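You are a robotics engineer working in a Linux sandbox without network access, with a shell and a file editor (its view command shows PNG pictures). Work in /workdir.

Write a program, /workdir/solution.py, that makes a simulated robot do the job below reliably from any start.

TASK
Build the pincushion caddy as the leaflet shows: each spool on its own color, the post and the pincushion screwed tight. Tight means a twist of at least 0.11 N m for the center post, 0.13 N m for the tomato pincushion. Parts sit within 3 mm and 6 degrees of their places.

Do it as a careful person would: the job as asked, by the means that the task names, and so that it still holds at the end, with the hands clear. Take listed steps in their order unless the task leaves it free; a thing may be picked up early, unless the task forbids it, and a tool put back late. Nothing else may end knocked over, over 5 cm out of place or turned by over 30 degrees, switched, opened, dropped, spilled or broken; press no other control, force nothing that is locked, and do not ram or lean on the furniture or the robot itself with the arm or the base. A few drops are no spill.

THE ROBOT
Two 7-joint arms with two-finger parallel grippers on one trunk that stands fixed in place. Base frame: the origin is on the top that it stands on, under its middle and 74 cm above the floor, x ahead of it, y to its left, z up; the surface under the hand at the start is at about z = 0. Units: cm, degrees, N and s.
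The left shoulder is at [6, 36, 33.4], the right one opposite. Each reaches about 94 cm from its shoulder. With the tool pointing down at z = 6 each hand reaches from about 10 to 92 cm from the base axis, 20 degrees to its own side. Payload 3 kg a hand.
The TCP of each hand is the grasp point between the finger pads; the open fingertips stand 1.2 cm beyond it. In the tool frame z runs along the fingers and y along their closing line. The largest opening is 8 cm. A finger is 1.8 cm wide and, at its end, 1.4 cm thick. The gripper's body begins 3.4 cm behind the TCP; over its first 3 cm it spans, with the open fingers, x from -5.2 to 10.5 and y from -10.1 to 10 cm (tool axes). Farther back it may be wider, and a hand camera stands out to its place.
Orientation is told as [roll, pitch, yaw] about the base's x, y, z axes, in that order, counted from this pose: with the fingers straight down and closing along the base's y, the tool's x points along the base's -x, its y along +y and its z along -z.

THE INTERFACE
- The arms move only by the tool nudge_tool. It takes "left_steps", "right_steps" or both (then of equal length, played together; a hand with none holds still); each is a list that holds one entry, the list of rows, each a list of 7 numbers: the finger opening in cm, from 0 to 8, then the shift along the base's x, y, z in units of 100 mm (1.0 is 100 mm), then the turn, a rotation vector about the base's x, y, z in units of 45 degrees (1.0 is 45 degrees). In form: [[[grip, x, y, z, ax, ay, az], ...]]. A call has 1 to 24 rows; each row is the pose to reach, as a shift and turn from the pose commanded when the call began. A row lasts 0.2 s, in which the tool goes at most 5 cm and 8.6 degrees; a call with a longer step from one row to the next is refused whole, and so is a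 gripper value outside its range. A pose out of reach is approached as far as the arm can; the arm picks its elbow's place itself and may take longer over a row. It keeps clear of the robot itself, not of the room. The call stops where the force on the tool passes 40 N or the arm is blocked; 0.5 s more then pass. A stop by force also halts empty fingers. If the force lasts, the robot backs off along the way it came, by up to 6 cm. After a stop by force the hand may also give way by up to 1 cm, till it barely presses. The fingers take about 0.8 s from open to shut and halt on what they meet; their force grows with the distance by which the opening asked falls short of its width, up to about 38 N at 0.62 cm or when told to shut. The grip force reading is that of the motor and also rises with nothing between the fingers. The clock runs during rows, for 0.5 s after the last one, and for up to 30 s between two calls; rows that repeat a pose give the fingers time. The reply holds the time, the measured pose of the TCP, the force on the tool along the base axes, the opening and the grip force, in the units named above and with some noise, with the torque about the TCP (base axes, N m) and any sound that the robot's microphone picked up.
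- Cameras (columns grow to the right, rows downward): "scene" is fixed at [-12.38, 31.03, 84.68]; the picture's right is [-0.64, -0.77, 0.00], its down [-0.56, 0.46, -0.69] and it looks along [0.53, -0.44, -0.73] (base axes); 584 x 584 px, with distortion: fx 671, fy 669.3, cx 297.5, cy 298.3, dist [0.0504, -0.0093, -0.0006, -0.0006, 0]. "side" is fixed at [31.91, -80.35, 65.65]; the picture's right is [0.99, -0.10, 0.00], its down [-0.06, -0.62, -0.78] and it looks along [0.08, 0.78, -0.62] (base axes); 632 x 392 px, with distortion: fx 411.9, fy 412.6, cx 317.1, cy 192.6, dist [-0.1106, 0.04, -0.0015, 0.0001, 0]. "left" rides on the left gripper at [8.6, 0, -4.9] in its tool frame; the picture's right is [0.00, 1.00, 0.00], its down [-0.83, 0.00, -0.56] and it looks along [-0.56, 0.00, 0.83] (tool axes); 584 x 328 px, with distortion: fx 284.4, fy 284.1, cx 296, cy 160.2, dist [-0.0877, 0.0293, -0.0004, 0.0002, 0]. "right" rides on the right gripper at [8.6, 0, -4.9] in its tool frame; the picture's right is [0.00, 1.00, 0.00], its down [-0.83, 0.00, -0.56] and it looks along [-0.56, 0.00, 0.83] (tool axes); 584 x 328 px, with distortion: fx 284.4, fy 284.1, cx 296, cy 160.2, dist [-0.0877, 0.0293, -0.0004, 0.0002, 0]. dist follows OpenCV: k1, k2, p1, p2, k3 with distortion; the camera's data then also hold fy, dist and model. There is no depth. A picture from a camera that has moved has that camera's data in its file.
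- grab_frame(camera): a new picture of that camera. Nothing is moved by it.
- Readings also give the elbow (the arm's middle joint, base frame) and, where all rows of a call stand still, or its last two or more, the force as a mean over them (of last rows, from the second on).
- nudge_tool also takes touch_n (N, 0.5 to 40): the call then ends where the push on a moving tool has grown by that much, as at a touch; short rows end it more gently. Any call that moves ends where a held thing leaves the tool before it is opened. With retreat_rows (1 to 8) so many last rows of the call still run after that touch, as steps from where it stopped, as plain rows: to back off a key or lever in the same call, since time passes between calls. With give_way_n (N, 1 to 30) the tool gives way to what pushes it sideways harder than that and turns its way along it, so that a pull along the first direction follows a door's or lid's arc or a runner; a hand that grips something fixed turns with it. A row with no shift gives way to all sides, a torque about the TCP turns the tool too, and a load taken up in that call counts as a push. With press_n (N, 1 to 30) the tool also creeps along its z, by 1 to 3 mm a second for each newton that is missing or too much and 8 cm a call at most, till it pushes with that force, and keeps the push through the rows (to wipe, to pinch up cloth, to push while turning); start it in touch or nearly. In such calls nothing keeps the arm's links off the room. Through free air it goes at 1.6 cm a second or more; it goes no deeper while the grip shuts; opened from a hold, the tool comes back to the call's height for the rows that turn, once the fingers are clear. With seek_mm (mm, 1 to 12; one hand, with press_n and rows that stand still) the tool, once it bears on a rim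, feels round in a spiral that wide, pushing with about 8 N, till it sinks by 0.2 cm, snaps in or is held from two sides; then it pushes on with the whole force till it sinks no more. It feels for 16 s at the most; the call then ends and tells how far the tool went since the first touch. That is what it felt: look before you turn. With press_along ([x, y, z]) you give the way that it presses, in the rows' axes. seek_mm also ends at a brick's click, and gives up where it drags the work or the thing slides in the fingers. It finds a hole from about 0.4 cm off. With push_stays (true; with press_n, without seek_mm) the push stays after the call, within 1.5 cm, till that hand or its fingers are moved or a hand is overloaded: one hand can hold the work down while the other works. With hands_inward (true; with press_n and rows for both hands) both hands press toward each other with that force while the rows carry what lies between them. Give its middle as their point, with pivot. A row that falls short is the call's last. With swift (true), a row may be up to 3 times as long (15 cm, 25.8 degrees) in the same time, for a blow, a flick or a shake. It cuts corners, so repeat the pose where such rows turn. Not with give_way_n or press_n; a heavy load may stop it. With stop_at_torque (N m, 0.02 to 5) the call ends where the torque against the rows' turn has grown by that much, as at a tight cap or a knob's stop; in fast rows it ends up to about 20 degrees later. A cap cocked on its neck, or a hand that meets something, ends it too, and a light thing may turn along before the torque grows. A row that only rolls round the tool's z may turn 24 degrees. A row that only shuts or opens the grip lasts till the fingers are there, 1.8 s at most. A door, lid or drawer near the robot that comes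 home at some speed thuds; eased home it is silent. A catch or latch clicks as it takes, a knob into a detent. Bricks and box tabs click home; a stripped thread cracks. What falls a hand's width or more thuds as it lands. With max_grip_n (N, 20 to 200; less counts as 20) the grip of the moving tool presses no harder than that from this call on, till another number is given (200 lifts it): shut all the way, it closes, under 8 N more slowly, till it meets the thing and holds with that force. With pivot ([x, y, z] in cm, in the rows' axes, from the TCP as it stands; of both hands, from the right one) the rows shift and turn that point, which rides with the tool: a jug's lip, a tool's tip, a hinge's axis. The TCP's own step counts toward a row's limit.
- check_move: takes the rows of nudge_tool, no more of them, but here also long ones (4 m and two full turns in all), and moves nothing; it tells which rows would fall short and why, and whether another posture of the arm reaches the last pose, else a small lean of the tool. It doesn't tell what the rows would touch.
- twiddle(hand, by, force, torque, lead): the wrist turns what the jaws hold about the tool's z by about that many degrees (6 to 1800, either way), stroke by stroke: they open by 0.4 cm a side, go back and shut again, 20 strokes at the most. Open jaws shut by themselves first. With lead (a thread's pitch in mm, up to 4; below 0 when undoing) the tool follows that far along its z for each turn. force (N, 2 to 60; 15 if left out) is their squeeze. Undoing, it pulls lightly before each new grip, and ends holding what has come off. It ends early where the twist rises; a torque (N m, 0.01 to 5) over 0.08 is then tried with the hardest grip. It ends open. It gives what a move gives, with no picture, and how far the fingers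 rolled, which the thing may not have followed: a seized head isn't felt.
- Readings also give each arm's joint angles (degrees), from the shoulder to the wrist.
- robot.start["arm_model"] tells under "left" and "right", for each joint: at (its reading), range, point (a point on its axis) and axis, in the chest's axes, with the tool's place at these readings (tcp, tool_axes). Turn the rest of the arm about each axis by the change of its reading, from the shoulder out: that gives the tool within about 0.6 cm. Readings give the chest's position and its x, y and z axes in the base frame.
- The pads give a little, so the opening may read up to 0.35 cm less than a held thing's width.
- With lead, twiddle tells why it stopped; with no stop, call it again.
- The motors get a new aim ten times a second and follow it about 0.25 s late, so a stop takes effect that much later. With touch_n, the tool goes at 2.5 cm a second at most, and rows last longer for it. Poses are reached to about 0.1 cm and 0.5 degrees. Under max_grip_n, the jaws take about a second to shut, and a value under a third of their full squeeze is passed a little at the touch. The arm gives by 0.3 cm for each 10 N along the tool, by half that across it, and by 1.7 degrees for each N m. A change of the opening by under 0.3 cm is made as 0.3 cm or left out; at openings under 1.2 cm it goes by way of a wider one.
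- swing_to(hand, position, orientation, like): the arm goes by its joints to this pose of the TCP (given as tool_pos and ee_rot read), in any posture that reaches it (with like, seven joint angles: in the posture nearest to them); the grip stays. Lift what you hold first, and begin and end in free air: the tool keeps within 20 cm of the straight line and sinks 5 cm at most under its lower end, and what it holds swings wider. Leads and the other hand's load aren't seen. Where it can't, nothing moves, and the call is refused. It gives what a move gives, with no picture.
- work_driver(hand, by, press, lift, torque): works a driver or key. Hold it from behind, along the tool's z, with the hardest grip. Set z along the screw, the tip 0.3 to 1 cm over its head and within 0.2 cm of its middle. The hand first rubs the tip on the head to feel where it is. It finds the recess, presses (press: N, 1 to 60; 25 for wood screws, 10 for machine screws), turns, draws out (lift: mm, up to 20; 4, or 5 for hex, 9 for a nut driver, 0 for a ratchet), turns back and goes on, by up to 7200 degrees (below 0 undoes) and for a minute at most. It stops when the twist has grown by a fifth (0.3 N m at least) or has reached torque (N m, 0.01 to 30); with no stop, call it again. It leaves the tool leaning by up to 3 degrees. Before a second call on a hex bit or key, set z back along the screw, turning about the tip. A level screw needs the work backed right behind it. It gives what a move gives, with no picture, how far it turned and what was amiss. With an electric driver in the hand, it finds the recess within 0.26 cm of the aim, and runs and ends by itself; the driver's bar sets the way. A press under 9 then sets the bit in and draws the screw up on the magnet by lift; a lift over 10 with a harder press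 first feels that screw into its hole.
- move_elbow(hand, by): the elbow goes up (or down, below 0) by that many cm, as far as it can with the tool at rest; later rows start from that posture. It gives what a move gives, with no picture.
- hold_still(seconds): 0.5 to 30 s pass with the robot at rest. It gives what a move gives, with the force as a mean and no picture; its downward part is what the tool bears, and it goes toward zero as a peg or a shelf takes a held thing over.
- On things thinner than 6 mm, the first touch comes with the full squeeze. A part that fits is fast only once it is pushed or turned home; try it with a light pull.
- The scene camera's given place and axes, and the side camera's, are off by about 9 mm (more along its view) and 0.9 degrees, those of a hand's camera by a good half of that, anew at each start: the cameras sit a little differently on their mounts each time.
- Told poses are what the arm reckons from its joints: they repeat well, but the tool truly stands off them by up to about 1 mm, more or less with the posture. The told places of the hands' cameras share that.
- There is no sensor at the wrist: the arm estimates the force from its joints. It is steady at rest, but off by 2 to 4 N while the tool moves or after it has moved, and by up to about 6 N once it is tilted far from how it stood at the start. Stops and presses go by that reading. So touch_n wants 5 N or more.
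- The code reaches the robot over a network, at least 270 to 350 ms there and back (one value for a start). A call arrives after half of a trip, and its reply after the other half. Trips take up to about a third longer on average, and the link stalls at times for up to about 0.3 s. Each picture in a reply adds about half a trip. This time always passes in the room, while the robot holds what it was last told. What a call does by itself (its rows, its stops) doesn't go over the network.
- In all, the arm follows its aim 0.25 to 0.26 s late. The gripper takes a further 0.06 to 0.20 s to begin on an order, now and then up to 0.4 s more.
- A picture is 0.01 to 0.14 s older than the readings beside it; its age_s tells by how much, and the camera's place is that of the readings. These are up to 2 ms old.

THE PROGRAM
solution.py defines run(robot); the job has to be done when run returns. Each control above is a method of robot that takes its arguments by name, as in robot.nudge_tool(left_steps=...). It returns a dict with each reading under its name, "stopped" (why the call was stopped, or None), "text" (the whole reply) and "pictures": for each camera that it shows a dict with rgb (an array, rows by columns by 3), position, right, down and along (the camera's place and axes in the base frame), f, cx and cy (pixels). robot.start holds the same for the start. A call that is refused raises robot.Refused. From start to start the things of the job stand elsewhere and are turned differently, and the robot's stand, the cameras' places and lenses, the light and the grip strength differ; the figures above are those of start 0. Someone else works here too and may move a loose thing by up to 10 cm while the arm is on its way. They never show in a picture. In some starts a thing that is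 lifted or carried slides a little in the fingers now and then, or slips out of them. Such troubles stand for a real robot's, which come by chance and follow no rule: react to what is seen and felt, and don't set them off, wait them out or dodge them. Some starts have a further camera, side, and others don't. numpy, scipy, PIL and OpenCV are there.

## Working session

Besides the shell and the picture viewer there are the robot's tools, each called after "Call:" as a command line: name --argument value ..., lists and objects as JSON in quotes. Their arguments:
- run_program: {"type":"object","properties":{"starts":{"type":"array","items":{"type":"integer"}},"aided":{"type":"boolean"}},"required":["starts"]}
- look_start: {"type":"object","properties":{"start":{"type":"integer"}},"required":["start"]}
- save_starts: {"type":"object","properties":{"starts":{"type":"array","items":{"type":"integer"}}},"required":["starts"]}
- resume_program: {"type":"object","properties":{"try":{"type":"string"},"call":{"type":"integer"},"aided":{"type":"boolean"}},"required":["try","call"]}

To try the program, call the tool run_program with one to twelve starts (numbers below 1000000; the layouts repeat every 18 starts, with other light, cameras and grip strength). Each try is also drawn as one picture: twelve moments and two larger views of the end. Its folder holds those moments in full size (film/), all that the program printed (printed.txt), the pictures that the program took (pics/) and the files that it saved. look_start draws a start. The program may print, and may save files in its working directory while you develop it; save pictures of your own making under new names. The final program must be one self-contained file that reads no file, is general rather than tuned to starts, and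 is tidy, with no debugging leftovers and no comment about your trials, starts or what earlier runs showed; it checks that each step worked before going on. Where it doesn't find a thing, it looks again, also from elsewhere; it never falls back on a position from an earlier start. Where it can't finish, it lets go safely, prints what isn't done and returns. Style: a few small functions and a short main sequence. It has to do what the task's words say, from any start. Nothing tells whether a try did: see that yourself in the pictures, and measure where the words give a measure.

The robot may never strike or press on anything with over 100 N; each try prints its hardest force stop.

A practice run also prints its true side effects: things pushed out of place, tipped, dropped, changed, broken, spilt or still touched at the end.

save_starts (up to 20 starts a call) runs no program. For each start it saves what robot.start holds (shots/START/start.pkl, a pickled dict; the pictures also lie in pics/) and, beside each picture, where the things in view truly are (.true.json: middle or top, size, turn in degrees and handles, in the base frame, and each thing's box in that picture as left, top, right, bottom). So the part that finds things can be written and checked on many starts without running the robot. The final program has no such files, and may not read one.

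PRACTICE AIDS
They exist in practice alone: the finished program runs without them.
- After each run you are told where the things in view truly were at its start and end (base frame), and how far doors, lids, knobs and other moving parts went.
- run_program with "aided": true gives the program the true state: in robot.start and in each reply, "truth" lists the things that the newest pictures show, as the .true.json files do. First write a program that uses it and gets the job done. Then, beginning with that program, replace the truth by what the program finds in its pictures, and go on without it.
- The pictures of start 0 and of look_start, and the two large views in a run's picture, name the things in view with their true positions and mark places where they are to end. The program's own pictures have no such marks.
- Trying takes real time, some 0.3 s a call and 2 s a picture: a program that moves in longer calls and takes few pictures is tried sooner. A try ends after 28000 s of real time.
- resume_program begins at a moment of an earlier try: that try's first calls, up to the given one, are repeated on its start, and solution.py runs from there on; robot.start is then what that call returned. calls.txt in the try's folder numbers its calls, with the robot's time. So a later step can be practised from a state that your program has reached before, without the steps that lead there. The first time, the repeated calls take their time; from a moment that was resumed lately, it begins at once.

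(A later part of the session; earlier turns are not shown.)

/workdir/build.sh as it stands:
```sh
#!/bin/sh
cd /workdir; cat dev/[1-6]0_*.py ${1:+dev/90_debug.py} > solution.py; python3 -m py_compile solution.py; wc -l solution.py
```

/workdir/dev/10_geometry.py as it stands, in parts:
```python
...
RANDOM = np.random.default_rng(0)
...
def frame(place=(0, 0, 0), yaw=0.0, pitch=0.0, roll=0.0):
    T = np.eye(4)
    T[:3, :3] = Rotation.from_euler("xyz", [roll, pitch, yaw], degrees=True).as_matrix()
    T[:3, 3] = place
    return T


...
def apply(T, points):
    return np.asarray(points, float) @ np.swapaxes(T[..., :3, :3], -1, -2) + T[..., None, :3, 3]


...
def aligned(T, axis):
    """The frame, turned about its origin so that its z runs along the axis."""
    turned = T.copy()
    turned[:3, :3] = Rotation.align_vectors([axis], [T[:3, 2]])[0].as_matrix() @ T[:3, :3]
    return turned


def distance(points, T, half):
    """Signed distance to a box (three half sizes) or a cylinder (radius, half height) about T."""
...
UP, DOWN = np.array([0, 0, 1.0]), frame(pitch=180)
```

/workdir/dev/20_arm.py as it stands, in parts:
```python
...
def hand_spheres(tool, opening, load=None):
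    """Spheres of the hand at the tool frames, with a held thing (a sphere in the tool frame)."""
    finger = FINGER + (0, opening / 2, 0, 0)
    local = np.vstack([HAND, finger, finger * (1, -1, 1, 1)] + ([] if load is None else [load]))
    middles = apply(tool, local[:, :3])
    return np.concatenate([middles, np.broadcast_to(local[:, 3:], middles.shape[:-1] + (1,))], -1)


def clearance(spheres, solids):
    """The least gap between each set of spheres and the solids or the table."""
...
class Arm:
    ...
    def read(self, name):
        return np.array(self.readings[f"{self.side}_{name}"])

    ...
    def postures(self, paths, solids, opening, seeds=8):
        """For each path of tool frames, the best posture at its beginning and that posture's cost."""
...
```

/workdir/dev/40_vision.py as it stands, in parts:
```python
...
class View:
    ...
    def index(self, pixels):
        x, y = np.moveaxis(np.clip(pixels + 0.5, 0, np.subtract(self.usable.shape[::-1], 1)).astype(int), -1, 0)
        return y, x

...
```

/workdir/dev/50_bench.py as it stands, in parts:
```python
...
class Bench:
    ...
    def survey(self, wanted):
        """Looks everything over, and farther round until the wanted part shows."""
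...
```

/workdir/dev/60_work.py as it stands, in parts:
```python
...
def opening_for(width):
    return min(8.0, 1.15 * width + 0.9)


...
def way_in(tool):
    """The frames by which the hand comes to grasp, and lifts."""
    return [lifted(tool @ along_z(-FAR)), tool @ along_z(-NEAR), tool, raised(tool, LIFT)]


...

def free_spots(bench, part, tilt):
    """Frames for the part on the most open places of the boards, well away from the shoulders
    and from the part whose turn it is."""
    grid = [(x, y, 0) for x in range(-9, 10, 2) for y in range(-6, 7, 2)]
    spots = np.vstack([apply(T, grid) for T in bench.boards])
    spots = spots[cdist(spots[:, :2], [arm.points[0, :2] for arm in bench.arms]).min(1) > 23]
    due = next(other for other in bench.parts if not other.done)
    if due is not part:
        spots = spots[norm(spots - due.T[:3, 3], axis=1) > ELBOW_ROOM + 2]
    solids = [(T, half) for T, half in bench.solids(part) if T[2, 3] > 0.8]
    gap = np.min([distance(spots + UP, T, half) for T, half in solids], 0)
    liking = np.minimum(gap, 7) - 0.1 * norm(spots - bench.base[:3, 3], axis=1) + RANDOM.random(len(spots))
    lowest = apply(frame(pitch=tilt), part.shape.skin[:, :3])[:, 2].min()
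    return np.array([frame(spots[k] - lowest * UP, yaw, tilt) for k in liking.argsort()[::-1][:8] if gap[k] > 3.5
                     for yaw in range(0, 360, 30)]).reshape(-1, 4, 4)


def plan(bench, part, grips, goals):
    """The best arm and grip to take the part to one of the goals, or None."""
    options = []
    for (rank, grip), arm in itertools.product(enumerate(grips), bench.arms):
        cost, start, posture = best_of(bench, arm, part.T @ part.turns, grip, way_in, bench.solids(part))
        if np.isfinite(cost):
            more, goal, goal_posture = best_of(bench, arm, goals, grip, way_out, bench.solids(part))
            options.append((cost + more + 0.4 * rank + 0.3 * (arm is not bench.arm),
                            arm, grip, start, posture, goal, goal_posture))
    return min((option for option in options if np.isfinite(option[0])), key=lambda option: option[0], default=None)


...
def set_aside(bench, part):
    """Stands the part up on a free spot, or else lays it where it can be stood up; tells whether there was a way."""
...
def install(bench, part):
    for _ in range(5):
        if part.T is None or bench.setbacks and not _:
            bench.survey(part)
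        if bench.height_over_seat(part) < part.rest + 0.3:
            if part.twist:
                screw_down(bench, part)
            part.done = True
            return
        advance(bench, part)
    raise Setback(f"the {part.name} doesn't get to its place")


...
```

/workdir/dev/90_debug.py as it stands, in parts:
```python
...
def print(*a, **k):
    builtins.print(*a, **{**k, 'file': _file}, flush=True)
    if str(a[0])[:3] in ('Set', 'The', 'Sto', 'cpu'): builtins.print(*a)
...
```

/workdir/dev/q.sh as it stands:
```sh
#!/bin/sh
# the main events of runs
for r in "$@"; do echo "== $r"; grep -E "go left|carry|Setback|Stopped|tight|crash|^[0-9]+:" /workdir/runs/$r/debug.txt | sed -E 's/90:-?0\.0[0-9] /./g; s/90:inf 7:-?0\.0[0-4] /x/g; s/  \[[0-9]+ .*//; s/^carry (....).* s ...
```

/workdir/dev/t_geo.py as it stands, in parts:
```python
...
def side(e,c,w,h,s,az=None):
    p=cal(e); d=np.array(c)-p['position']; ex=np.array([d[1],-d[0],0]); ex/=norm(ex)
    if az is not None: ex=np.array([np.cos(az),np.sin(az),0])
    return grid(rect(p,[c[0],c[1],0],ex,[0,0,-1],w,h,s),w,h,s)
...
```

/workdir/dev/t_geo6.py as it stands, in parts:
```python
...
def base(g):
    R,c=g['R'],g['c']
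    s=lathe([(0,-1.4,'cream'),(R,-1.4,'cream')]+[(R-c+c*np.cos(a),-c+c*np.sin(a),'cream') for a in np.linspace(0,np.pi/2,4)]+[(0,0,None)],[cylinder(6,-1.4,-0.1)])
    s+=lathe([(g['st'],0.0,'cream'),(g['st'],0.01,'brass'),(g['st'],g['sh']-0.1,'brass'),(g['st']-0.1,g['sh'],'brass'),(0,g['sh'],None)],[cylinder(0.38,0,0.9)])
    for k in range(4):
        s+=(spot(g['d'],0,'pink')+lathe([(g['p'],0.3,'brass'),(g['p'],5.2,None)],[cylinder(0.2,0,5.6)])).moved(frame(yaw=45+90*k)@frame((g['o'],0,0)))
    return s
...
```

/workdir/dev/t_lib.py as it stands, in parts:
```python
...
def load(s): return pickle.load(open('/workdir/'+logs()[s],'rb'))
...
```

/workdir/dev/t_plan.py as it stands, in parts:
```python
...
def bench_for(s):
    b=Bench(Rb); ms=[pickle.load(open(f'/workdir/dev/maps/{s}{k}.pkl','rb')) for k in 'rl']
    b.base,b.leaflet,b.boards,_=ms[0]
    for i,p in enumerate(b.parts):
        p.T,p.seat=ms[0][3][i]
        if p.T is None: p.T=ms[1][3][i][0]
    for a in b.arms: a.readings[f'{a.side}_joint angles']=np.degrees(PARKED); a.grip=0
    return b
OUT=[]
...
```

```bash
cd /workdir; export OMP_NUM_THREADS=1 OPENBLAS_NUM_THREADS=1; cat > dev/t_x.py <<'E'
import sys; sys.path.insert(0,'/workdir/dev')
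from t_plan import *
b=bench_for(29); p=b.parts[1]; p.T[2,3]=1.5; p.T=aligned(p.T,p.T[:3,2]*(1,1,0)); b.parts[4].T=None;  b.parts[3].T=None
print(p.T, [(q.name,q.T[:3,3]) for q in b.parts if q.T is not None], b.boards)
solids=b.solids(p)
for gi,(w,hold) in enumerate(p.grips):
  F=p.T@p.turns; F=F[((F@hold)[:,2,2]<-0.3)]
  if not len(F): continue
  paths=np.array([way_in(T@hold) for T in F]); gap=clearance(hand_spheres(paths,opening_for(w)),solids).min(1)
  ok=gap>0
  if not ok.any(): print(gi,'no gap',gap.max()); continue
  for a in b.arms:
    c=a.postures(paths[ok],solids,opening_for(w),20)[1]
    print(gi,a.side,ok.sum(),np.isfinite(c).sum(),[(round(np.degrees(np.arccos(-P[2][2,2]))),P[2][:3,2].round(2).tolist(),round(g,2),round(x,1)) for P,g,x in zip(paths[ok],gap[ok],c) if np.isfinite(x)][:5])
E
python3 dev/t_x.py; python3 dev/t_top.py 29 28; grep -E "carry|Setback|go left" runs/024_start11/printed.txt | cut -c1-200
```

```text
[[ 1.  -0.2  0.2 18.6]
 [-0.2  0.   1.  33.9]
 [-0.2 -1.  -0.   1.5]
 [ 0.   0.   0.   1. ]] [('center post', array([ 37.7, -24.2,   1.3])), ('purple spool', array([18.6, 33.9,  1.5])), ('yellow spool', array([32.5, 19.3,  3.2])), ('petal plate', array([ 27. , -18. ,   2.5])), ('pincushion', array([ 12. , -18.1,   3.1]))] [array([[  1. ,  -0. ,  -0. ,  22. ],
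       [  0. ,   1. ,  -0. , -18.5],
       [  0. ,   0. ,   1. ,   1. ],
       [  0. ,   0. ,   0. ,   1. ]]), array([[ 1. , -0. , -0. , 21.9],
       [ 0. ,  1. ,  0. , 20.4],
       [ 0. , -0. ,  1. ,  1. ],
       [ 0. ,  0. ,  0. ,  1. ]])]
1 left 5 0 []
1 right 5 0 []
2 left 14 0 []
2 right 14 0 []
3 left 7 0 []
3 right 7 0 []
4 left 14 0 []
4 right 14 0 []
5 left 14 0 []
5 right 14 0 []
6 left 5 0 []
6 right 5 0 []
7 no gap -1.9528661993269545
8 no gap -0.0502254849868371
9 left 38 1 [(55, [-0.81, 0.14, -0.57], np.float64(0.07), np.float64(1.4))]
9 right 38 3 [(30, [-0.5, 0.08, -0.86], np.float64(0.4), np.float64(1.1)), (35, [-0.57, 0.1, -0.82], np.float64(0.29), np.float64(1.2)), (55, [-0.81, 0.14, -0.57], np.float64(0.07), np.float64(1.5))]
29 [('cent', [37.7, -24.2, 1.3], 75), ('purp', [18.6, 33.9, 1.3], 88)]
28 [('cent', [15.0, -24.3, 1.0], 91), ('yell', [16.6, 24.3, 1.4], 87), ('blue', [15.7, 4.8, 1.5], 89), ('pinc', [20.9, -12.4, 2.4], 44)]
carry center post set_down right grip 4 cost 5.7 to [22.97 14.51  2.09] tilt 90.0
carry center post set_down right grip 1 cost 3.7 to [26.97 14.51  4.2 ] tilt 0.0
carry center post set_on right grip 0 cost 1.0 to [21.99  1.03  4.9 ] tilt 0.0
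Setback: the center post slipped out.
carry center post set_on right grip 0 cost 1.1 to [21.99  1.02  4.93] tilt 0.0
carry purple spool set_down right grip 8 cost 7.1 to [20.97 14.51  2.49] tilt 90.0
     go left 2.56 at [19.83 33.77  4.95] F [-0.8  1.4 -0.3] q [ 42.  65.  47.  80. -32.  55. -82.] 
Setback: the hand can't get to the purple spool.
carry purple spool set_down right grip 8 cost 8.0 to [20.97 14.51  2.5 ] tilt 90.0
carry purple spool set_down right grip 1 cost 3.6 to [26.97 14.51  3.15] tilt 0.0
carry purple spool set_on right grip 0 cost 1.3 to [24.89  3.86  3.88] tilt 0.0
carry yellow spool set_on right grip 0 cost 1.1 to [24.87 -1.81  3.86] tilt 0.0
carry pink spool set_on right grip 0 cost 1.2 to [19.22 -1.78  3.85] tilt 0.0
Setback: the pink spool slipped out.
carry pink spool set_on right grip 0 cost 1.6 to [19.18 -1.77  3.88] tilt 0.0
carry blue spool set_on right grip 0 cost 1.1 to [19.19  3.88  3.87] tilt 0.0
     go left 1.91 at [25.18 28.11  6.54] F [-0.2  0.3  0.9] q [ 45.  48.  32.  97. -34.  45.  29.] 
Setback: the hand can't get to the blue spool.
carry blue spool set_on right grip 0 cost 1.4 to [19.21  3.89  3.89] tilt 0.0
carry petal plate set_on left grip 1 cost 2.2 to [22.07  1.02  6.59] tilt 0.0
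carry pincushion set_down left grip 1 cost 2.5 to [ 20.95 -14.45   3.1 ] tilt 0.0
     go left 1.16 at [ 12.53 -18.06   4.4 ] F [0.  0.7 0.8] q [  38.   40.   39.  123.   -2.   33. -108.] 
Setback: the hand can't get to the pincushion.
carry pincushion set_down left grip 1 cost 2.7 to [ 18.95 -16.45   3.1 ] tilt 0.0
carry pincushion set_on left grip 0 cost 1.5 to [22.01  0.99  8.99] tilt 0.0
```

```bash
cd /workdir; export OMP_NUM_THREADS=1 OPENBLAS_NUM_THREADS=1; cat > dev/t_x.py <<'E'
import sys; sys.path.insert(0,'/workdir/dev')
import t_plan
from t_plan import *
b=bench_for(29); p=b.parts[1]; p.T[2,3]=1.5; b.parts[0].done=True
b.parts[4].T=frame((31,14,3.15));  b.parts[3].T=frame((23,14,3.15))
_b=t_plan.best_of
def bo(bench,arm,frames,grip,way,solids):
    r=_b(bench,arm,frames,grip,way,solids); k=[i for i,g in enumerate(p.grips) if g is grip][0]
    print(arm.side[0],k,way.__name__,len(frames),round(r[0],1),end=' | '); return r
t_plan.best_of=bo
print(p.T)
print(set_aside(b,p))
p.T=aligned(p.T,p.T[:3,2]*(1,1,0))
print(set_aside(b,p))
E
python3 dev/t_x.py
```

```text
[[ 1.  -0.2  0.2 18.6]
 [-0.2  0.1  1.  33.9]
 [-0.2 -1.   0.   1.5]
 [ 0.   0.   0.   1. ]]
l 0 way_in 144 inf | r 0 way_in 144 inf | l 1 way_in 144 inf | r 1 way_in 144 inf | l 2 way_in 144 inf | r 2 way_in 144 inf | l 3 way_in 144 inf | r 3 way_in 144 inf | l 1 way_in 12 1.4 | r 1 way_in 12 1.3 | l 1 way_in 12 1.4 | r 1 way_in 12 1.3 | l 1 way_in 12 1.4 | r 1 way_in 12 1.3 | l 1 way_in 12 1.4 | r 1 way_in 12 1.3 | l 0 way_in 144 inf | r 0 way_in 144 inf | l 1 way_in 144 inf | r 1 way_in 144 inf | l 2 way_in 144 inf | r 2 way_in 144 inf | l 3 way_in 144 inf | r 3 way_in 144 inf | l 4 way_in 144 inf | r 4 way_in 144 inf | l 5 way_in 144 inf | r 5 way_in 144 inf | l 6 way_in 144 inf | r 6 way_in 144 inf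 | l 7 way_in 144 inf | r 7 way_in 144 inf | l 8 way_in 144 inf | r 8 way_in 144 inf | l 9 way_in 144 inf | r 9 way_in 144 2.5 | r 9 way_out 16 inf | False
l 0 way_in 144 inf | r 0 way_in 144 inf | l 1 way_in 144 inf | r 1 way_in 144 inf | l 2 way_in 144 inf | r 2 way_in 144 inf | l 3 way_in 144 inf | r 3 way_in 144 inf | l 1 way_in 12 1.4 | r 1 way_in 12 1.3 | l 1 way_in 12 1.4 | r 1 way_in 12 1.3 | l 1 way_in 12 1.4 | r 1 way_in 12 1.3 | l 1 way_in 12 1.4 | r 1 way_in 12 1.3 | l 0 way_in 144 inf | r 0 way_in 144 inf | l 1 way_in 144 inf | r 1 way_in 144 inf | l 2 way_in 144 inf | r 2 way_in 144 inf | l 3 way_in 144 inf | r 3 way_in 144 inf | l 4 way_in 144 inf | r 4 way_in 144 inf | l 5 way_in 144 inf | r 5 way_in 144 inf | l 6 way_in 144 inf | r 6 way_in 144 inf | l 7 way_in 144 inf | r 7 way_in 144 inf | l 8 way_in 144 inf | r 8 way_in 144 inf | l 9 way_in 144 inf | r 9 way_in 144 2.0 | r 9 way_out 16 inf | False
```

View /workdir/view/a.png

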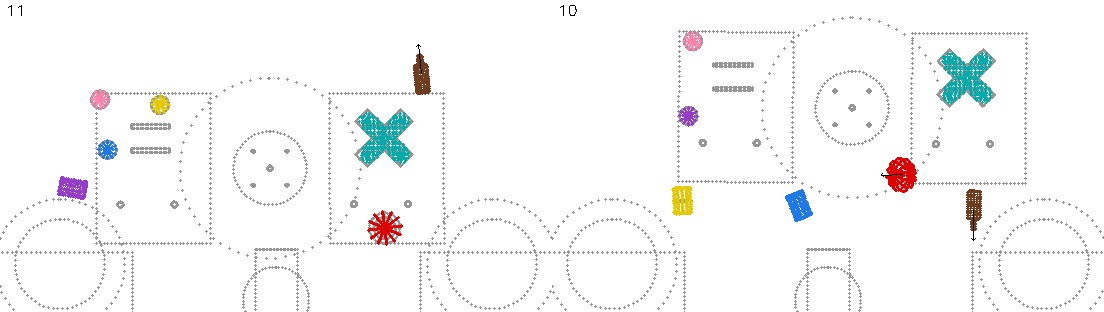

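```bash
cd /workdir; export OMP_NUM_THREADS=1 OPENBLAS_NUM_THREADS=1; python3 - <<'E'
import json,glob,collections
c=collections.Counter()
for f in glob.glob('shots/*/pics/*.true.json')+glob.glob('shots/*/*.true.json'):
    d=json.load(open(f))
    d=d if isinstance(d,list) else d.get('things',d.get('truth',[]))
    for t in d: c[t['name']]+=1
print(c)
E
ls shots shots/11 shots/11/pics 2>/dev/null | tr '\n' ' '
```

```text
Counter({'silk spool': 288, 'petal plate': 72, 'center post': 72, 'tomato pincushion': 72, 'caddy leaflet': 72, 'caddy spool board': 72, 'caddy base': 52, 'caddy cutting mat': 52, 'caddy parts board': 52, 'notebook': 4})
shots: 0 1 10 11 12 13 14 15 16 17 2 3 4 5 6 7 8 9  shots/11: pics start.pkl  shots/11/pics: 000_left.json 000_left.png 000_left.true.json 000_right.json 000_right.png 000_right.true.json 000_scene.json 000_scene.png 000_scene.true.json 000_side.json 000_side.png 000_side.true.json 
```

View /workdir/start0/pics/000_scene.png

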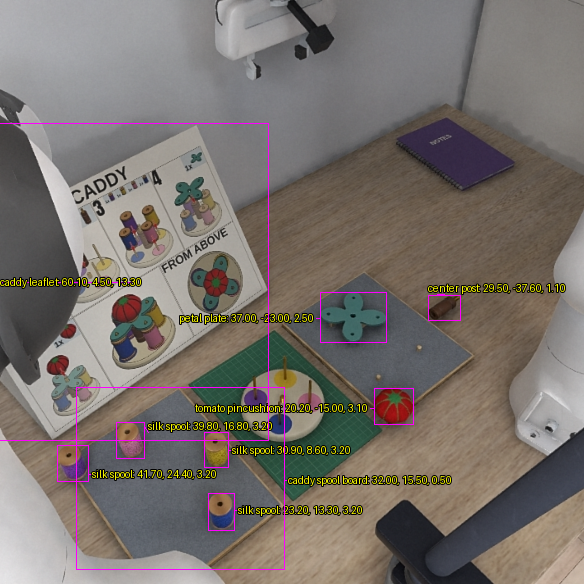

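```bash
cd /workdir; export OMP_NUM_THREADS=1 OPENBLAS_NUM_THREADS=1; python3 - <<'E'
import sys; sys.path.insert(0,'dev'); from ed import *
s=open(W).read()
a=s.index('def free_spots'); b=s.index('def plan(')
new='''def free_spots(bench, part, tilt):
    """Frames for the part on the most open places on and round the boards, well away from the
    shoulders and from the part whose turn it is."""
    grid = [(x, y, 0 if x < 10 and abs(y) < 7 else -1) for x in range(-9, 20, 2) for y in range(-14, 15, 2)]
    spots = np.vstack([apply(T, grid) for T in bench.boards])
    spots = spots[cdist(spots[:, :2], [arm.points[0, :2] for arm in bench.arms]).min(1) > 23]
    due = next(other for other in bench.parts if not other.done)
    if due is not part:
        spots = spots[norm(spots - due.T[:3, 3], axis=1) > ELBOW_ROOM + 2]
    gap = np.min([np.where(T[2, 3] > spots[:, 2] - 0.2, distance(spots + UP, T, half), np.inf)
                  for T, half in bench.solids(part)], 0)
    spots, gap = spots[gap > 3.5], gap[gap > 3.5]
    liking = np.minimum(gap, 7) - 0.1 * norm(spots - bench.base[:3, 3], axis=1) + 2 * spots[:, 2]
    liking += 2 * RANDOM.random(len(spots))
    lowest = apply(frame(pitch=tilt), part.shape.skin[:, :3])[:, 2].min()
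    return np.reshape([frame(spots[k] - lowest * UP, yaw, tilt) for k in liking.argsort()[::-1][:10]
                       for yaw in range(0, 360, 30)], (-1, 4, 4))


'''
open(W,'w').write(s[:a]+new+s[b:])
E
(timeout 550 python3 dev/t_plan.py a > /tmp/pa.txt 2>&1 &  timeout 550 python3 dev/t_plan.py b > /tmp/pb.txt 2>&1; wait); cat /tmp/pa.txt /tmp/pb.txt | sort -n | sed -E 's/ screw\[[^]]*\]//g; s/[a-z]{4}>(.)[01]\([0-9.]+\)/\1/g' | cut -c1-330
```

```text
0 i6435 cent_r1(4.6)[37. 10.] r r r r r r l 15
1 i0500 pinc_l1(3.4)[46. 25.] i0500 cent_l1(4.7)[32.  9.] l r r ic8c8 pink_l3(4.0)[26. 13.] r r l l 23
1 i0501 pinc_l1(3.5)[46. 26.] i0500 cent_l1(4.5)[32. 10.] l r r ib8c8 pink_l1(3.6)[32. 10.] l r l l 26
2 l r i0303 yell_r2(3.7)[ 24. -11.]L iba97 yell_r3(3.1)[ 46. -27.] r r r r l 20
3 l i0005 blue_r0(1.2)[41. 32.] i0005 purp_r3(2.9)[ 41. -32.] r r r r l i0500 pinc_l1(2.4)[ 21. -18.] l 31
4 l r i0005 yell_r2(5.6)[ 29. -23.]L ic976 yell_r3(3.3)[ 29. -25.] l l r l l 23
5 l i1516 purp_r3(6.1)[18. -7.] l r i0005 pink_l3(3.4)[44. 44.] l r r l 17
6 l icacc purp_l3(3.6)[ 18. -13.] l i0206 yell_l3(2.8)[26. 24.] r r i0103 blue_l9(7.6)[ 18. -11.]L ic775 blue_l3(3.5)[ 18. -13.] l l ic6a5 pinc_l5(4.0)[ 36. -19.] r 33
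7 icccc cent_r4(6.2)[41. 14.]L icbcc cent_r1(3.6)[37. 14.] r r r r r r l 17
8 l i9765 purp_l1(3.7)[31. 31.] r r icbcc pink_l3(3.9)[31. 31.] r r r l 15
9 l r r r r l l 12
10 i0500 cent_l5(7.5)[37.  9.]L icbcc cent_l1(3.7)[41.  9.] l r i0105 yell_r1(6.1)[29. 15.] r r ib6c9 blue_r1(3.9)[37.  9.] r l r 24
11 ibab8 cent_l3(3.9)[21. 18.] r i0004 blue_r0(0.8)[23. 14.] i0004 pink_r0(0.7)[41. 32.] i0004 FAIL there is no way to take hold of the purple spool 29
12 l r r i0316 pink_r1(5.2)[23. 18.] r r l l 12
13 l ic9cb purp_r3(4.0)[ 29. -20.] l l l r r l 13
14 iccbc cent_r4(5.4)[31. 31.]L i56c6 cent_r3(3.8)[ 23. -11.] l i5764 purp_l3(3.6)[31. 31.] r r ic945 pink_r3(3.5)[ 23. -13.] l r r i1505 pinc_l3(3.2)[ 29. -11.] l 30
15 i0502 cent_l8(7.9)[ 29. -21.]L ica77 cent_l3(3.8)[53. 28.] l ic8c9 purp_l3(5.4)[52. 26.] l r r r l l 22
16 l ib7c9 purp_r3(4.7)[ 24. -18.] l l ic7c7 pink_r4(4.4)[24. 21.]L i46c7 pink_r3(3.2)[26. 19.] r r l l 21
17 l r r r i0005 blue_r1(4.9)[37. 19.] r r l 14
```

```bash
cd /workdir; export OMP_NUM_THREADS=1 OPENBLAS_NUM_THREADS=1; cat > dev/t_x.py <<'E'
import sys; sys.path.insert(0,'/workdir/dev')
import t_plan
from t_plan import *
b=bench_for(29); p=b.parts[1]; p.T[2,3]=1.5; b.parts[0].done=True
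b.parts[4].T=frame((23,14,3.15));  b.parts[3].T=frame((41,32,2.15))
_b=t_plan.best_of
def bo(bench,arm,frames,grip,way,solids):
    r=_b(bench,arm,frames,grip,way,solids); k=[i for i,g in enumerate(p.grips) if g is grip][0]
    if np.isfinite(r[0]) or way is way_out:
        print(arm.side[0],k,way.__name__,len(frames),round(r[0],1), r[1] if r[1] is None else r[1][:3,3])
    if way is way_out and np.isinf(r[0]):
        w,hold=grip
        paths=np.array([way(T@hold) for T in frames]); print((frames@hold)[:,2,2], clearance(hand_spheres(paths,opening_for(w)),solids).min(1))
    return r
t_plan.best_of=bo
print(set_aside(b,p))
E
python3 dev/t_x.py
```

```text
l 1 way_in 120 1.4 [ 19.  -16.5   2.5]
r 1 way_in 120 1.2 [ 37.  -32.5   1.5]
l 1 way_in 120 2.1 [ 39.  -30.5   1.5]
r 1 way_in 120 1.2 [ 35.  -32.5   1.5]
l 1 way_in 120 1.3 [32.9 34.5  1.5]
r 1 way_in 120 1.2 [ 37.  -32.5   1.5]
l 1 way_in 120 1.3 [32.9 34.5  1.5]
r 1 way_in 120 1.2 [ 29.  -32.5   1.5]
r 9 way_in 144 2.6 [18.6 33.9  1.5]
r 9 way_out 16 1.0 [32.9 34.5  1.5]
True
```

```bash
cd /workdir; export OMP_NUM_THREADS=1 OPENBLAS_NUM_THREADS=1; cat > dev/t_x.py <<'E'
import sys; sys.path.insert(0,'/workdir/dev')
import t_plan
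from t_plan import *
b=bench_for(29); p=b.parts[1]; p.T[2,3]=1.5; b.parts[0].done=True
b.parts[4].T=frame((23,14,3.15));  b.parts[3].T=frame((41,32,2.15))
T0=p.T.copy()
_b=t_plan.best_of
def bo(bench,arm,frames,grip,way,solids):
    r=_b(bench,arm,frames,grip,way,solids); k=[i for i,g in enumerate(p.grips) if g is grip][0]
    if k>7 and (np.isfinite(r[0]) or way is way_out):
        print(arm.side[0],k,way.__name__,len(frames),round(r[0],1), r[1] if r[1] is None else r[1][:3,3],end=' | ')
    return r
t_plan.best_of=bo
for i in range(8):
    p.T=T0.copy()
    print(set_aside(b,p))
E
python3 dev/t_x.py
```

```text
r 9 way_in 144 2.6 [18.6 33.9  1.5] | r 9 way_out 16 1.0 [32.9 34.5  1.5] | True
r 9 way_in 144 2.2 [18.6 33.9  1.5] | r 9 way_out 16 0.9 [ 41.  -30.5   1.5] | True
r 9 way_in 144 2.4 [18.6 33.9  1.5] | r 9 way_out 16 0.7 [ 41.  -30.5   1.5] | True
r 9 way_in 144 2.4 [18.6 33.9  1.5] | r 9 way_out 16 0.7 [ 41.  -32.5   1.5] | True
r 9 way_in 144 2.6 [18.6 33.9  1.5] | r 9 way_out 16 0.6 [ 41.  -28.5   1.5] | True
r 9 way_in 144 2.4 [18.6 33.9  1.5] | r 9 way_out 16 0.6 [ 41.  -30.5   1.5] | True
r 9 way_in 144 2.6 [18.6 33.9  1.5] | r 9 way_out 16 0.7 [ 41.  -32.5   1.5] | True
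r 9 way_in 144 2.4 [18.6 33.9  1.5] | r 9 way_out 16 0.7 [ 41.  -32.5   1.5] | True
```

```bash
cd /workdir; export OMP_NUM_THREADS=1 OPENBLAS_NUM_THREADS=1; cat > dev/t_x.py <<'E'
import sys; sys.path.insert(0,'/workdir/dev')
import t_plan
from t_plan import *
_b=t_plan.best_of
def bo(bench,arm,frames,grip,way,solids):
    r=_b(bench,arm,frames,grip,way,solids); k=[i for i,g in enumerate(bench.parts[1].grips) if g is grip]
    if k and k[0]>8 and arm.side=='right':
        OUT.append(f'<{way.__name__} {len(frames)} {r[0]:.1f}>')
    return r
t_plan.best_of=bo
for i in range(4):
    b=bench_for(29); OUT.clear()
    try:
        for p in b.parts[:2]: install(b,p)
    except Setback as e: OUT.append('FAIL '+str(e)); print(b.parts[1].T)
    print(*OUT)
E
python3 dev/t_x.py
```

```text
[[ 0.6 -0.8  0.  24.8]
 [ 0.8  0.6  0.   3.8]
 [-0.   0.   1.   3.8]
 [ 0.   0.   0.   1. ]]
icac8 cent_l3(3.7)[41. 34.] cent>l0(1.5) screw[1.1 1.2] i0004 <way_in 144 inf> blue_r0(1.2)[23. 14.] i0004 <way_in 144 inf> pink_r0(0.7)[31. 14.] i0004 <way_in 144 2.4> <way_out 16 0.8> purp_r9(6.8)[ 41. -30.]L i96c6 purp_r3(3.2)[ 39. -32.] purp>r0(1.6) FAIL the purple spool doesn't get to its place
[[ 0.6 -0.8  0.  24.8]
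 [ 0.8  0.6  0.   3.8]
 [-0.   0.   1.   3.8]
 [ 0.   0.   0.   1. ]]
icac8 cent_l3(3.7)[39. 34.] cent>r0(1.5) screw[1.3 1.1] i0004 <way_in 144 inf> blue_r0(0.8)[23. 14.] i0004 <way_in 144 inf> pink_r0(0.8)[31. 14.] i0004 <way_in 144 2.3> <way_out 16 0.9> purp_r9(6.9)[41. 34.]L ic676 purp_l3(3.7)[41. 34.] purp>r0(1.5) FAIL the purple spool doesn't get to its place
[[ 0.6 -0.8  0.  24.8]
 [ 0.8  0.6  0.   3.8]
 [-0.   0.   1.   3.8]
 [ 0.   0.   0.   1. ]]
icac8 cent_l3(3.7)[41. 34.] cent>r0(1.5) screw[1.3 1.1] i0004 <way_in 144 inf> blue_r0(0.7)[31. 14.] i0004 <way_in 144 inf> pink_r0(0.6)[23. 14.] i0004 <way_in 144 2.5> <way_out 16 0.8> purp_r9(6.9)[ 41. -30.]L i96c6 purp_r3(3.2)[ 39. -32.] purp>r0(1.6) FAIL the purple spool doesn't get to its place
[[ 0.7 -0.7  0.  24.8]
 [ 0.7  0.7  0.   3.8]
 [-0.  -0.   1.   3.8]
 [ 0.   0.   0.   1. ]]
icab8 cent_l3(3.9)[21. 18.] cent>r0(1.4) screw[1.3 1.1] i0004 <way_in 144 inf> blue_r0(0.7)[31. 14.] i0004 <way_in 144 inf> pink_r0(0.7)[23. 14.] i0004 <way_in 144 2.3> <way_out 16 0.9> purp_r9(6.7)[ 41. -28.]L ic6c6 purp_r3(3.1)[ 39. -32.] purp>r0(1.6) FAIL the purple spool doesn't get to its place
```

```bash
cd /workdir; python3 - <<'E'
import sys; sys.path.insert(0,'dev'); from ed import *
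sub(W,'''    for _ in range(5):
        if part.T is None or bench.setbacks and not _:
            bench.survey(part)
''','''    if bench.setbacks:
        bench.survey(part)
    for _ in range(9):
        if part.T is None:
            bench.survey(part)
''')
E
./build.sh d
```

```text
1356 solution.py
```

Call:
run_program --starts '[46,47,50,51]' --aided true

```text
start 46: the program ran to its end; ended at 2083 s after 954 calls; force stops 0; side effects: none; picture: runs/026_start46/film.png
truly, at the start (base frame, cm): silk spool middle [43.1, 22.6, 3.2], turned -137.0 degrees; silk spool middle [30.6, 23.2, 3.2], turned -9.0 degrees; silk spool middle [16.6, 24.3, 1.4], turned -89.0 degrees; silk spool middle [15.7, 4.9, 1.4], turned 112.0 degrees; petal plate middle [37.0, -23.0, 2.5], turned -90.0 degrees; center post middle [15.0, -24.3, 1.1], turned -92.0 degrees; tomato pincushion middle [20.8, -12.4, 2.4], turned -113.0 degrees; caddy leaflet middle [58.9, -7.7, 13.3], turned -90.0 degrees; caddy spool board middle [32.1, 15.4, 0.5], turned -90.0 degrees; caddy parts board middle [32.0, -23.5, 1.1], turned -90.0 degrees; caddy base middle [32.0, -4.0, 3.8], turned -90.0 degrees
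truly, at the end (base frame, cm): silk spool middle [29.2, -6.8, 3.8], turned 78.0 degrees; silk spool middle [34.8, -1.1, 3.8], turned -121.0 degrees; silk spool middle [34.8, -6.8, 3.8], turned 156.0 degrees; silk spool middle [29.2, -1.1, 3.8], turned 18.0 degrees; petal plate middle [31.9, -3.9, 6.6], turned -91.0 degrees; center post middle [32.0, -3.9, 4.9], turned 161.0 degrees; tomato pincushion middle [32.0, -3.9, 8.9], turned -63.0 degrees
Setback: the left arm was stopped: stopped (left hand): the held thing left the tool; the commanded pose is now the measured one.
Setback: there is no way to take hold of the center post.
Setback: the hand can't get to the center post.
Setback: the center post slipped out.
The center post is tight at 0.20 N m.
Setback: the pink spool slipped out.
Setback: the pink spool slipped out.
Setback: the right arm was stopped: stopped (right hand): the held thing left the tool; the commanded pose is now the measured one.
The pincushion is tight at 0.22 N m.
The caddy is built.
cpu 354 robot 2083.3

start 47: the program ran to its end; ended at 1562 s after 706 calls; force stops 0; side effects: none; picture: runs/026_start47/film.png
truly, at the start (base frame, cm): silk spool middle [33.5, 29.3, 3.2], turned -155.0 degrees; silk spool middle [18.7, 33.8, 1.4], turned -10.0 degrees; silk spool middle [32.6, 19.3, 3.2], turned 52.0 degrees; silk spool middle [25.1, 28.0, 3.2], turned 165.0 degrees; petal plate middle [27.0, -18.0, 2.5], turned -90.0 degrees; center post middle [38.4, -24.4, 1.1], turned 89.0 degrees; tomato pincushion middle [12.0, -18.1, 3.1], turned -131.0 degrees; caddy leaflet middle [49.6, 3.9, 13.3], turned -88.0 degrees; caddy parts board middle [22.0, -18.5, 1.1], turned -90.0 degrees; caddy base middle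 [22.0, 1.0, 3.8], turned -90.0 degrees; caddy cutting mat middle [22.0, 1.0, 0.2], turned -90.0 degrees; caddy spool board middle [22.0, 20.5, 0.5], turned -90.0 degrees
truly, at the end (base frame, cm): silk spool middle [19.1, -1.7, 3.8], turned -134.0 degrees; silk spool middle [24.9, 3.8, 3.8], turned 1.0 degrees; silk spool middle [24.8, -1.8, 3.8], turned -71.0 degrees; silk spool middle [19.3, 3.9, 3.8], turned -176.0 degrees; petal plate middle [22.0, 1.1, 6.6], turned -91.0 degrees; center post middle [22.0, 1.0, 4.9], turned -136.0 degrees; tomato pincushion middle [22.0, 1.0, 8.9], turned -178.0 degrees; notebook middle [48.5, -68.0, 0.7], turned -96.0 degrees
The center post is tight at 0.18 N m.
Setback: the hand can't get to the blue spool.
The pincushion is tight at 0.41 N m.
The caddy is built.
cpu 272 robot 1562.2

start 50: the program ran to its end; ended at 1545 s after 693 calls; force stops 0; side effects: none; picture: runs/026_start50/film.png
truly, at the start (base frame, cm): silk spool middle [41.8, 38.2, 1.4], turned 178.0 degrees; silk spool middle [31.0, 38.6, 1.4], turned -11.0 degrees; silk spool middle [41.6, 21.3, 3.2], turned -45.0 degrees; silk spool middle [22.9, 21.4, 3.2], turned 14.0 degrees; petal plate middle [37.0, -13.0, 2.5], turned -90.0 degrees; center post middle [39.4, 0.1, 1.4], turned -1.0 degrees; tomato pincushion middle [16.7, -19.4, 2.3], turned 84.0 degrees; caddy leaflet middle [58.3, 1.1, 13.3], turned -87.0 degrees; caddy parts board middle [32.0, -13.5, 1.1], turned -90.0 degrees; caddy base middle [32.0, 6.0, 3.8], turned -90.0 degrees; caddy cutting mat middle [32.0, 6.0, 0.2], turned -90.0 degrees; caddy spool board middle [32.0, 25.5, 0.5], turned -90.0 degrees
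truly, at the end (base frame, cm): silk spool middle [29.1, 3.4, 3.8], turned 97.0 degrees; silk spool middle [34.9, 8.9, 3.8], turned 90.0 degrees; silk spool middle [34.7, 3.2, 3.8], turned -68.0 degrees; silk spool middle [29.2, 9.0, 3.8], turned 123.0 degrees; petal plate middle [31.9, 6.0, 6.6], turned -91.0 degrees; center post middle [32.0, 6.1, 4.9], turned 124.0 degrees; tomato pincushion middle [32.0, 6.1, 8.9], turned -150.0 degrees
The center post is tight at 0.26 N m.
The pincushion is tight at 0.47 N m.
The caddy is built.
cpu 204 robot 1545.1

start 51: the program ran to its end; ended at 1417 s after 663 calls; force stops 0; side effects: none; picture: runs/026_start51/film.png
truly, at the start (base frame, cm): silk spool middle [40.8, 12.7, 3.2], turned 159.0 degrees; silk spool middle [20.8, 4.7, 1.7], turned 154.0 degrees; silk spool middle [21.6, 20.3, 3.2], turned 154.0 degrees; silk spool middle [29.0, 9.4, 3.2], turned 20.0 degrees; petal plate middle [37.0, -23.0, 2.5], turned -90.0 degrees; center post middle [14.0, -19.8, 1.1], turned -94.0 degrees; tomato pincushion middle [34.8, -32.7, 3.1], turned -169.0 degrees; caddy leaflet middle [59.5, -6.4, 13.3], turned -91.0 degrees; caddy parts board middle [32.0, -23.5, 1.1], turned -90.0 degrees; caddy base middle [32.0, -4.0, 3.8], turned -90.0 degrees; caddy cutting mat middle [32.0, -4.0, 0.2], turned -90.0 degrees
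truly, at the end (base frame, cm): silk spool middle [29.2, -6.8, 3.8], turned -135.0 degrees; silk spool middle [34.9, -1.2, 3.8], turned -9.0 degrees; silk spool middle [34.8, -6.9, 3.8], turned 106.0 degrees; silk spool middle [29.2, -1.1, 3.8], turned -104.0 degrees; petal plate middle [32.0, -4.0, 6.6], turned -91.0 degrees; center post middle [32.0, -4.0, 4.9], turned -141.0 degrees; tomato pincushion middle [32.0, -4.0, 8.9], turned -169.0 degrees
Setback: the center post isn't where it was.
The center post is tight at 0.20 N m.
The pincushion is tight at 0.43 N m.
The caddy is built.
cpu 231 robot 1417.3
```

```bash
cd /workdir; sh dev/q.sh 026_start46 026_start47 026_start50 026_start51
```

```text
== 026_start46
pinc_l1(2.5,0) cent_l5(7.6,90) Setback: the left arm was stopped: stopped (left hand): the held thing left the tool; the commanded pose is now the measured one. Setback: there is no way to take hold of the center post. cent_r9(9.3,90)      go left 1.48 at [46.51 -9.85  3.47] F [-1.5 -1.3  2.5] q [ 20.  27.  10. 132.  12.  32.  36.] stopped in row 2 (right hand): the force on the tool changed by as muc Setback: the hand can't get to the center post. cent_l9(7.8,90) cent_l1(5.5,0) cent>l0 Setback: the center post slipped out. cent>l0 ...7:-0.03 ............90:0.12 7:0.15 9:0.25   purp>r0 yell_r1(3.6,0) yell>r0 pink>r0 Setback: the pink spool slipped out. pink>r0 Setback: the pink spool slipped out. pink>r0 Setback: the right arm was stopped: stopped (right hand): the held thing left the tool; the commanded pose is now the measured one. pink_r9(5.8,90) pink_r3(3.4,0) pink>r0 blue_r1(3.7,0) blue>r0 peta>l1 pinc>l0 ....x.............x.....x90:inf 7:0.13 9:0.31   
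== 026_start47
cent_l4(5.5,90) cent_r1(4.0,0) cent>r0 ...........90:-0.15 ...90:0.19 7:0.19 9:0.00 90:inf 7:0.15 9:0.22   blue_r0(0.6,0)      go left 1.86 at [24.99 28.05  6.47] F [ 0.8 -0.6  1.1] q [ 42.  50.  36.  97. -38.  47. -34.] stopped in row 2 (right hand): the force on the tool changed by as muc Setback: the hand can't get to the blue spool. purp_r9(7.1,90) purp_r1(3.4,0) purp>r0 yell>r0 pink>r0 blue>r0 peta>l1 pinc_l1(2.5,0) pinc>l0 90:-0.13 .......................90:inf 7:0.35 9:0.48   
== 026_start50
cent_r4(5.1,90) cent_l1(3.9,0) cent>r0 ............x..90:0.12 7:0.28 9:0.24   purp_l1(3.8,0) purp>r0 yell>r0 pink_l3(3.5,0) pink>r0 blue>r0 peta>r1 pinc_l3(2.7,50) pinc>l0 ......x..........x.......90:inf 7:0.41 9:0.53   
== 026_start51
cent_l9(7.7,90) Setback: the center post isn't where it was. cent_l9(7.0,90) cent_r1(4.5,0) cent>r0 .x....90:0.11 7:0.00 ...90:-0.16 ...90:-0.12 .90:inf 7:0.12 9:0.15 11:0.25   purp_r4(3.9,90) purp_r1(3.2,0) purp>r0 yell>r0 pink>r0 blue>r0 peta>r1 pinc>l0 ........................90:inf 7:0.30 9:0.55   
```

View /workdir/runs/026_start46/film.png

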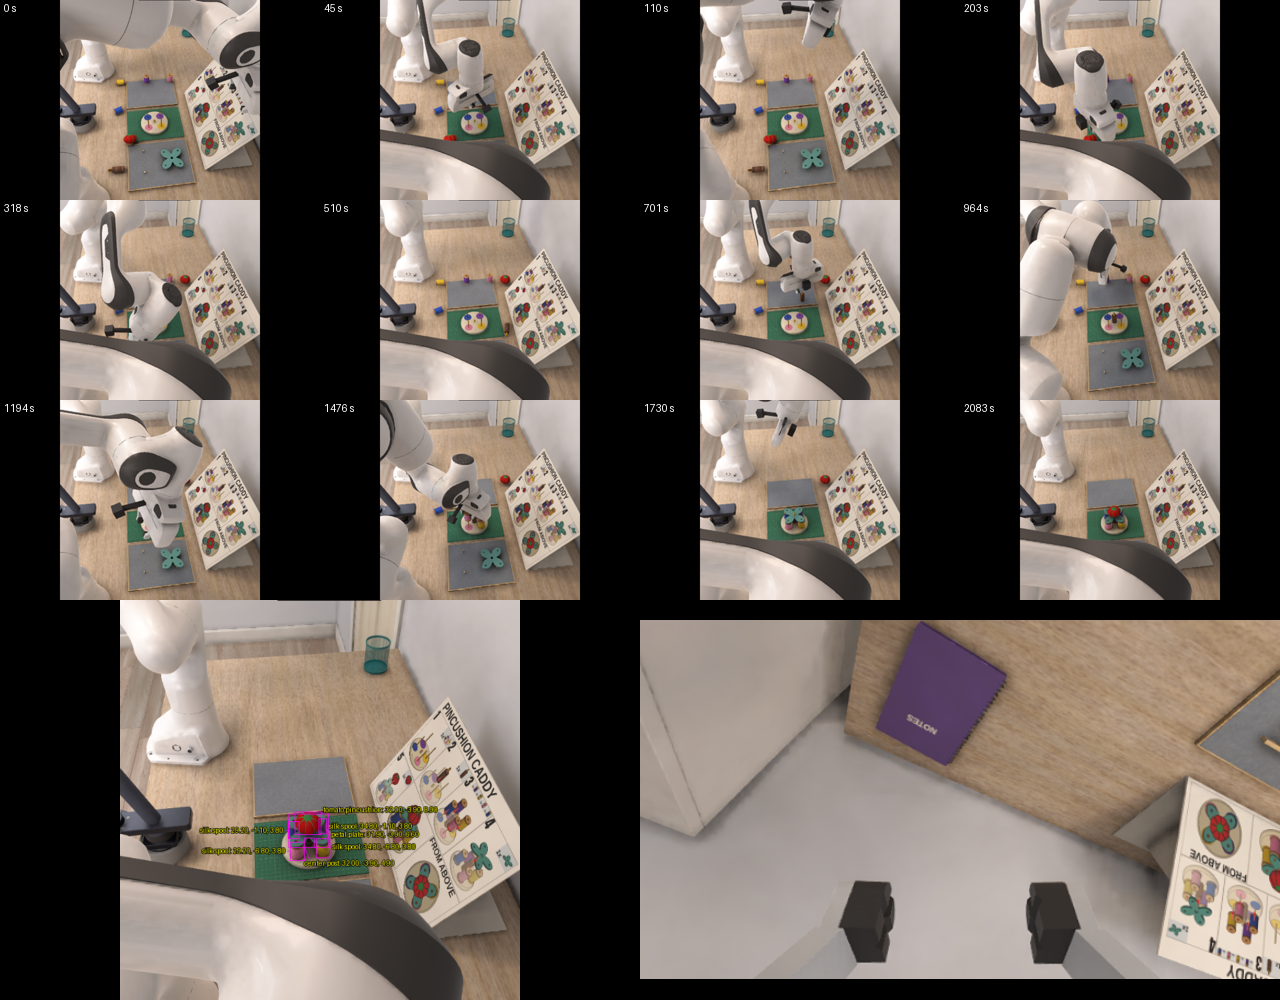

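```bash
cd /workdir; grep -n -B8 -A22 "go left" runs/026_start47/debug.txt | cut -c1-220; grep -iE -c "crack" runs/026_*/calls.txt; head -c 600 runs/026_start47/calls.txt
```

```text
44-  [33 402s] find center [21.98  1.03  5.4 ] tilt 0.0 0.88/0.39 0.87/0.37 err [-0.04 -0.02  0.  ]/0 moved [ 0.01 -0.04 -0.01]
45-  [34 408s] find center [21.99  1.02  5.44] tilt 0.0 0.83/0.68 0.85/0.62 err [-0.02 -0.01 -0.04]/0 moved [ 0.01  0.01 -0.04]
46-90:-0.02 90:-0.04 90:0.02 90:-0.02 90:-0.01 90:-0.02 90:-0.06 90:-0.02 90:-0.02 90:-0.01 90:-0.02 90:-0.15 90:-0.01 90:0.02 90:0.01 90:0.19 7:0.19 9:0.00 90:inf 7:0.15 9:0.22   [35 596s] find center [21.99  0.97  4.9 
47-The center post is tight at 0.18 N m.
48-  [36 609s] find purple [18.82 33.83  1.52] tilt 90.0 0.55/0.69 0.56/0.68 err [ 0.07 -0.09 -0.13]/90 moved [ 0.05 -0.12 -0.03]
49-carry blue spool set_down right grip 0 cost 0.6 to [26.96 14.49  3.15] tilt 0.0
50-  [37 624s] find blue s [25.03 27.99  3.15] tilt 0.0 0.70/0.74 0.69/0.67 err [-0.03  0.06  0.05]/0 moved [0.01 0.04 0.09]
51-  [38 631s] find blue s [25.04 27.99  3.16] tilt 0.0 0.67/0.75 0.70/0.80 err [-0.03  0.06  0.04]/0 moved [ 0.   -0.   -0.01]
52:     go left 1.86 at [24.99 28.05  6.47] F [ 0.8 -0.6  1.1] q [ 42.  50.  36.  97. -38.  47. -34.] stopped in row 2 (right hand): the force on the tool changed by as muc
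53-Setback: the hand can't get to the blue spool.
54-  [39 657s] map pincus [ 11.96 -18.14   3.1 ] tilt 0.0 0.72/0.65 0.72/0.64  
55-  [40 657s] map petal  [ 27.   -18.04   2.45] tilt 0.0 0.82/1.00  
56-  [41 657s] map blue s [25.1  28.03  3.16] tilt 0.0 0.56/0.37 0.55/0.28  
57-  [42 657s] map pink s [33.53 29.34  3.17] tilt 0.0 0.85/0.69 0.84/0.70  
58-  [43 657s] map yellow [23.92 24.23  3.16] tilt 0.0 0.80/0.48 0.80/0.50  
59-  [44 657s] map purple [18.7  33.66  1.5 ] tilt 90.0 0.61/0.73 0.59/0.73  
60-  [45 690s] find purple [18.68 33.58  1.5 ] tilt 90.0 0.61/0.74 0.56/0.72 err [ 0.17  0.13 -0.12]/90 moved [ 0.06  0.07 -0.01]
61-carry purple spool set_down right grip 9 cost 7.1 to [26.96 14.49  2.5 ] tilt 90.0
62-  [46 701s] find purple [18.89 33.71  1.62] tilt 90.0 0.56/0.72 0.64/0.82 err [ 0.08  0.06 -0.28]/90 moved [ 0.11 -0.16 -0.19]
63-  [47 709s] find purple [18.98 33.81  1.5 ] tilt 90.0 0.73/0.69 0.72/0.76 err [ 0.19 -0.05 -0.22]/90 moved [ 0.13 -0.11  0.06]
64-     width 4.28 18.1
65-  [48 719s] held purple [23.57 33.11 14.73] tilt 90.1 0.82/0.83 err [ 0.01 -0.01  0.08]/90 moved [-0.26  0.01  0.24]
66-  [49 723s] held purple [26.8  14.71 14.45] tilt 89.9 0.80/0.78 0.79/0.80 err [-0.06  0.08  0.05]/90 moved [ 0.02 -0.    0.  ]
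67-     lower to -0.15: left 0.10 dF [-0.3 -0.1  2.6] 
68-  [50 742s] find purple [26.94 14.63  2.5 ] tilt 90.0 0.85/0.80 err [ 0.03  0.09 -0.1 ]/90 moved [-0.09 -0.01 -0.05]
69-  [51 755s] map purple [26.99 14.64  2.5 ] tilt 90.0 0.72/0.62 0.73/0.59  
70-carry purple spool set_down right grip 1 cost 3.4 to [26.96 14.49  3.15] tilt 0.0
71-  [52 768s] find purple [26.95 14.7   2.5 ] tilt 90.0 0.70/0.70 0.64/0.78 err [ 0.1   0.02 -0.04]/90 moved [0.   0.07 0.  ]
72-  [53 776s] find purple [26.94 14.7   2.5 ] tilt 90.0 0.73/0.84 0.72/0.84 err [ 0.11  0.03 -0.04]/90 moved [0.01 0.01 0.  ]
73-     width 2.94 18.0
74-  [54 786s] held purple [33.06 18.27 15.53] tilt 89.8 0.81/0.87 err [ 0.02  0.08 -0.02]/90 moved [0.02 0.01 0.1 ]
runs/026_start46/calls.txt:0
runs/026_start47/calls.txt:0
runs/026_start50/calls.txt:0
runs/026_start51/calls.txt:0
1 1.6 s nudge_tool
2 3.4 s nudge_tool
3 5.5 s nudge_tool
4 6.7 s nudge_tool
5 8.8 s swing_to
6 10.7 s swing_to
7 12.5 s swing_to
8 13.8 s hold_still
9 14.2 s grab_frame
10 16.8 s swing_to
11 18.1 s hold_still
12 18.4 s grab_frame
13 22.7 s nudge_tool
14 24.2 s swing_to
15 25.5 s hold_still
16 25.8 s grab_frame
17 28.2 s swing_to
18 29.5 s hold_still
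19 29.8 s grab_frame
20 32.2 s swing_to
21 33.5 s hold_still
22 33.9 s grab_frame
23 36.6 s swing_to
24 38.7 s swing_to
25 40.8 s swing_to
26 42.9 s swing_to
27 43.9 s nudge_tool
28 45.2 s hold_still
29 45.5 s grab_frame
30 49.7 s nudge_tool
31 51.
```

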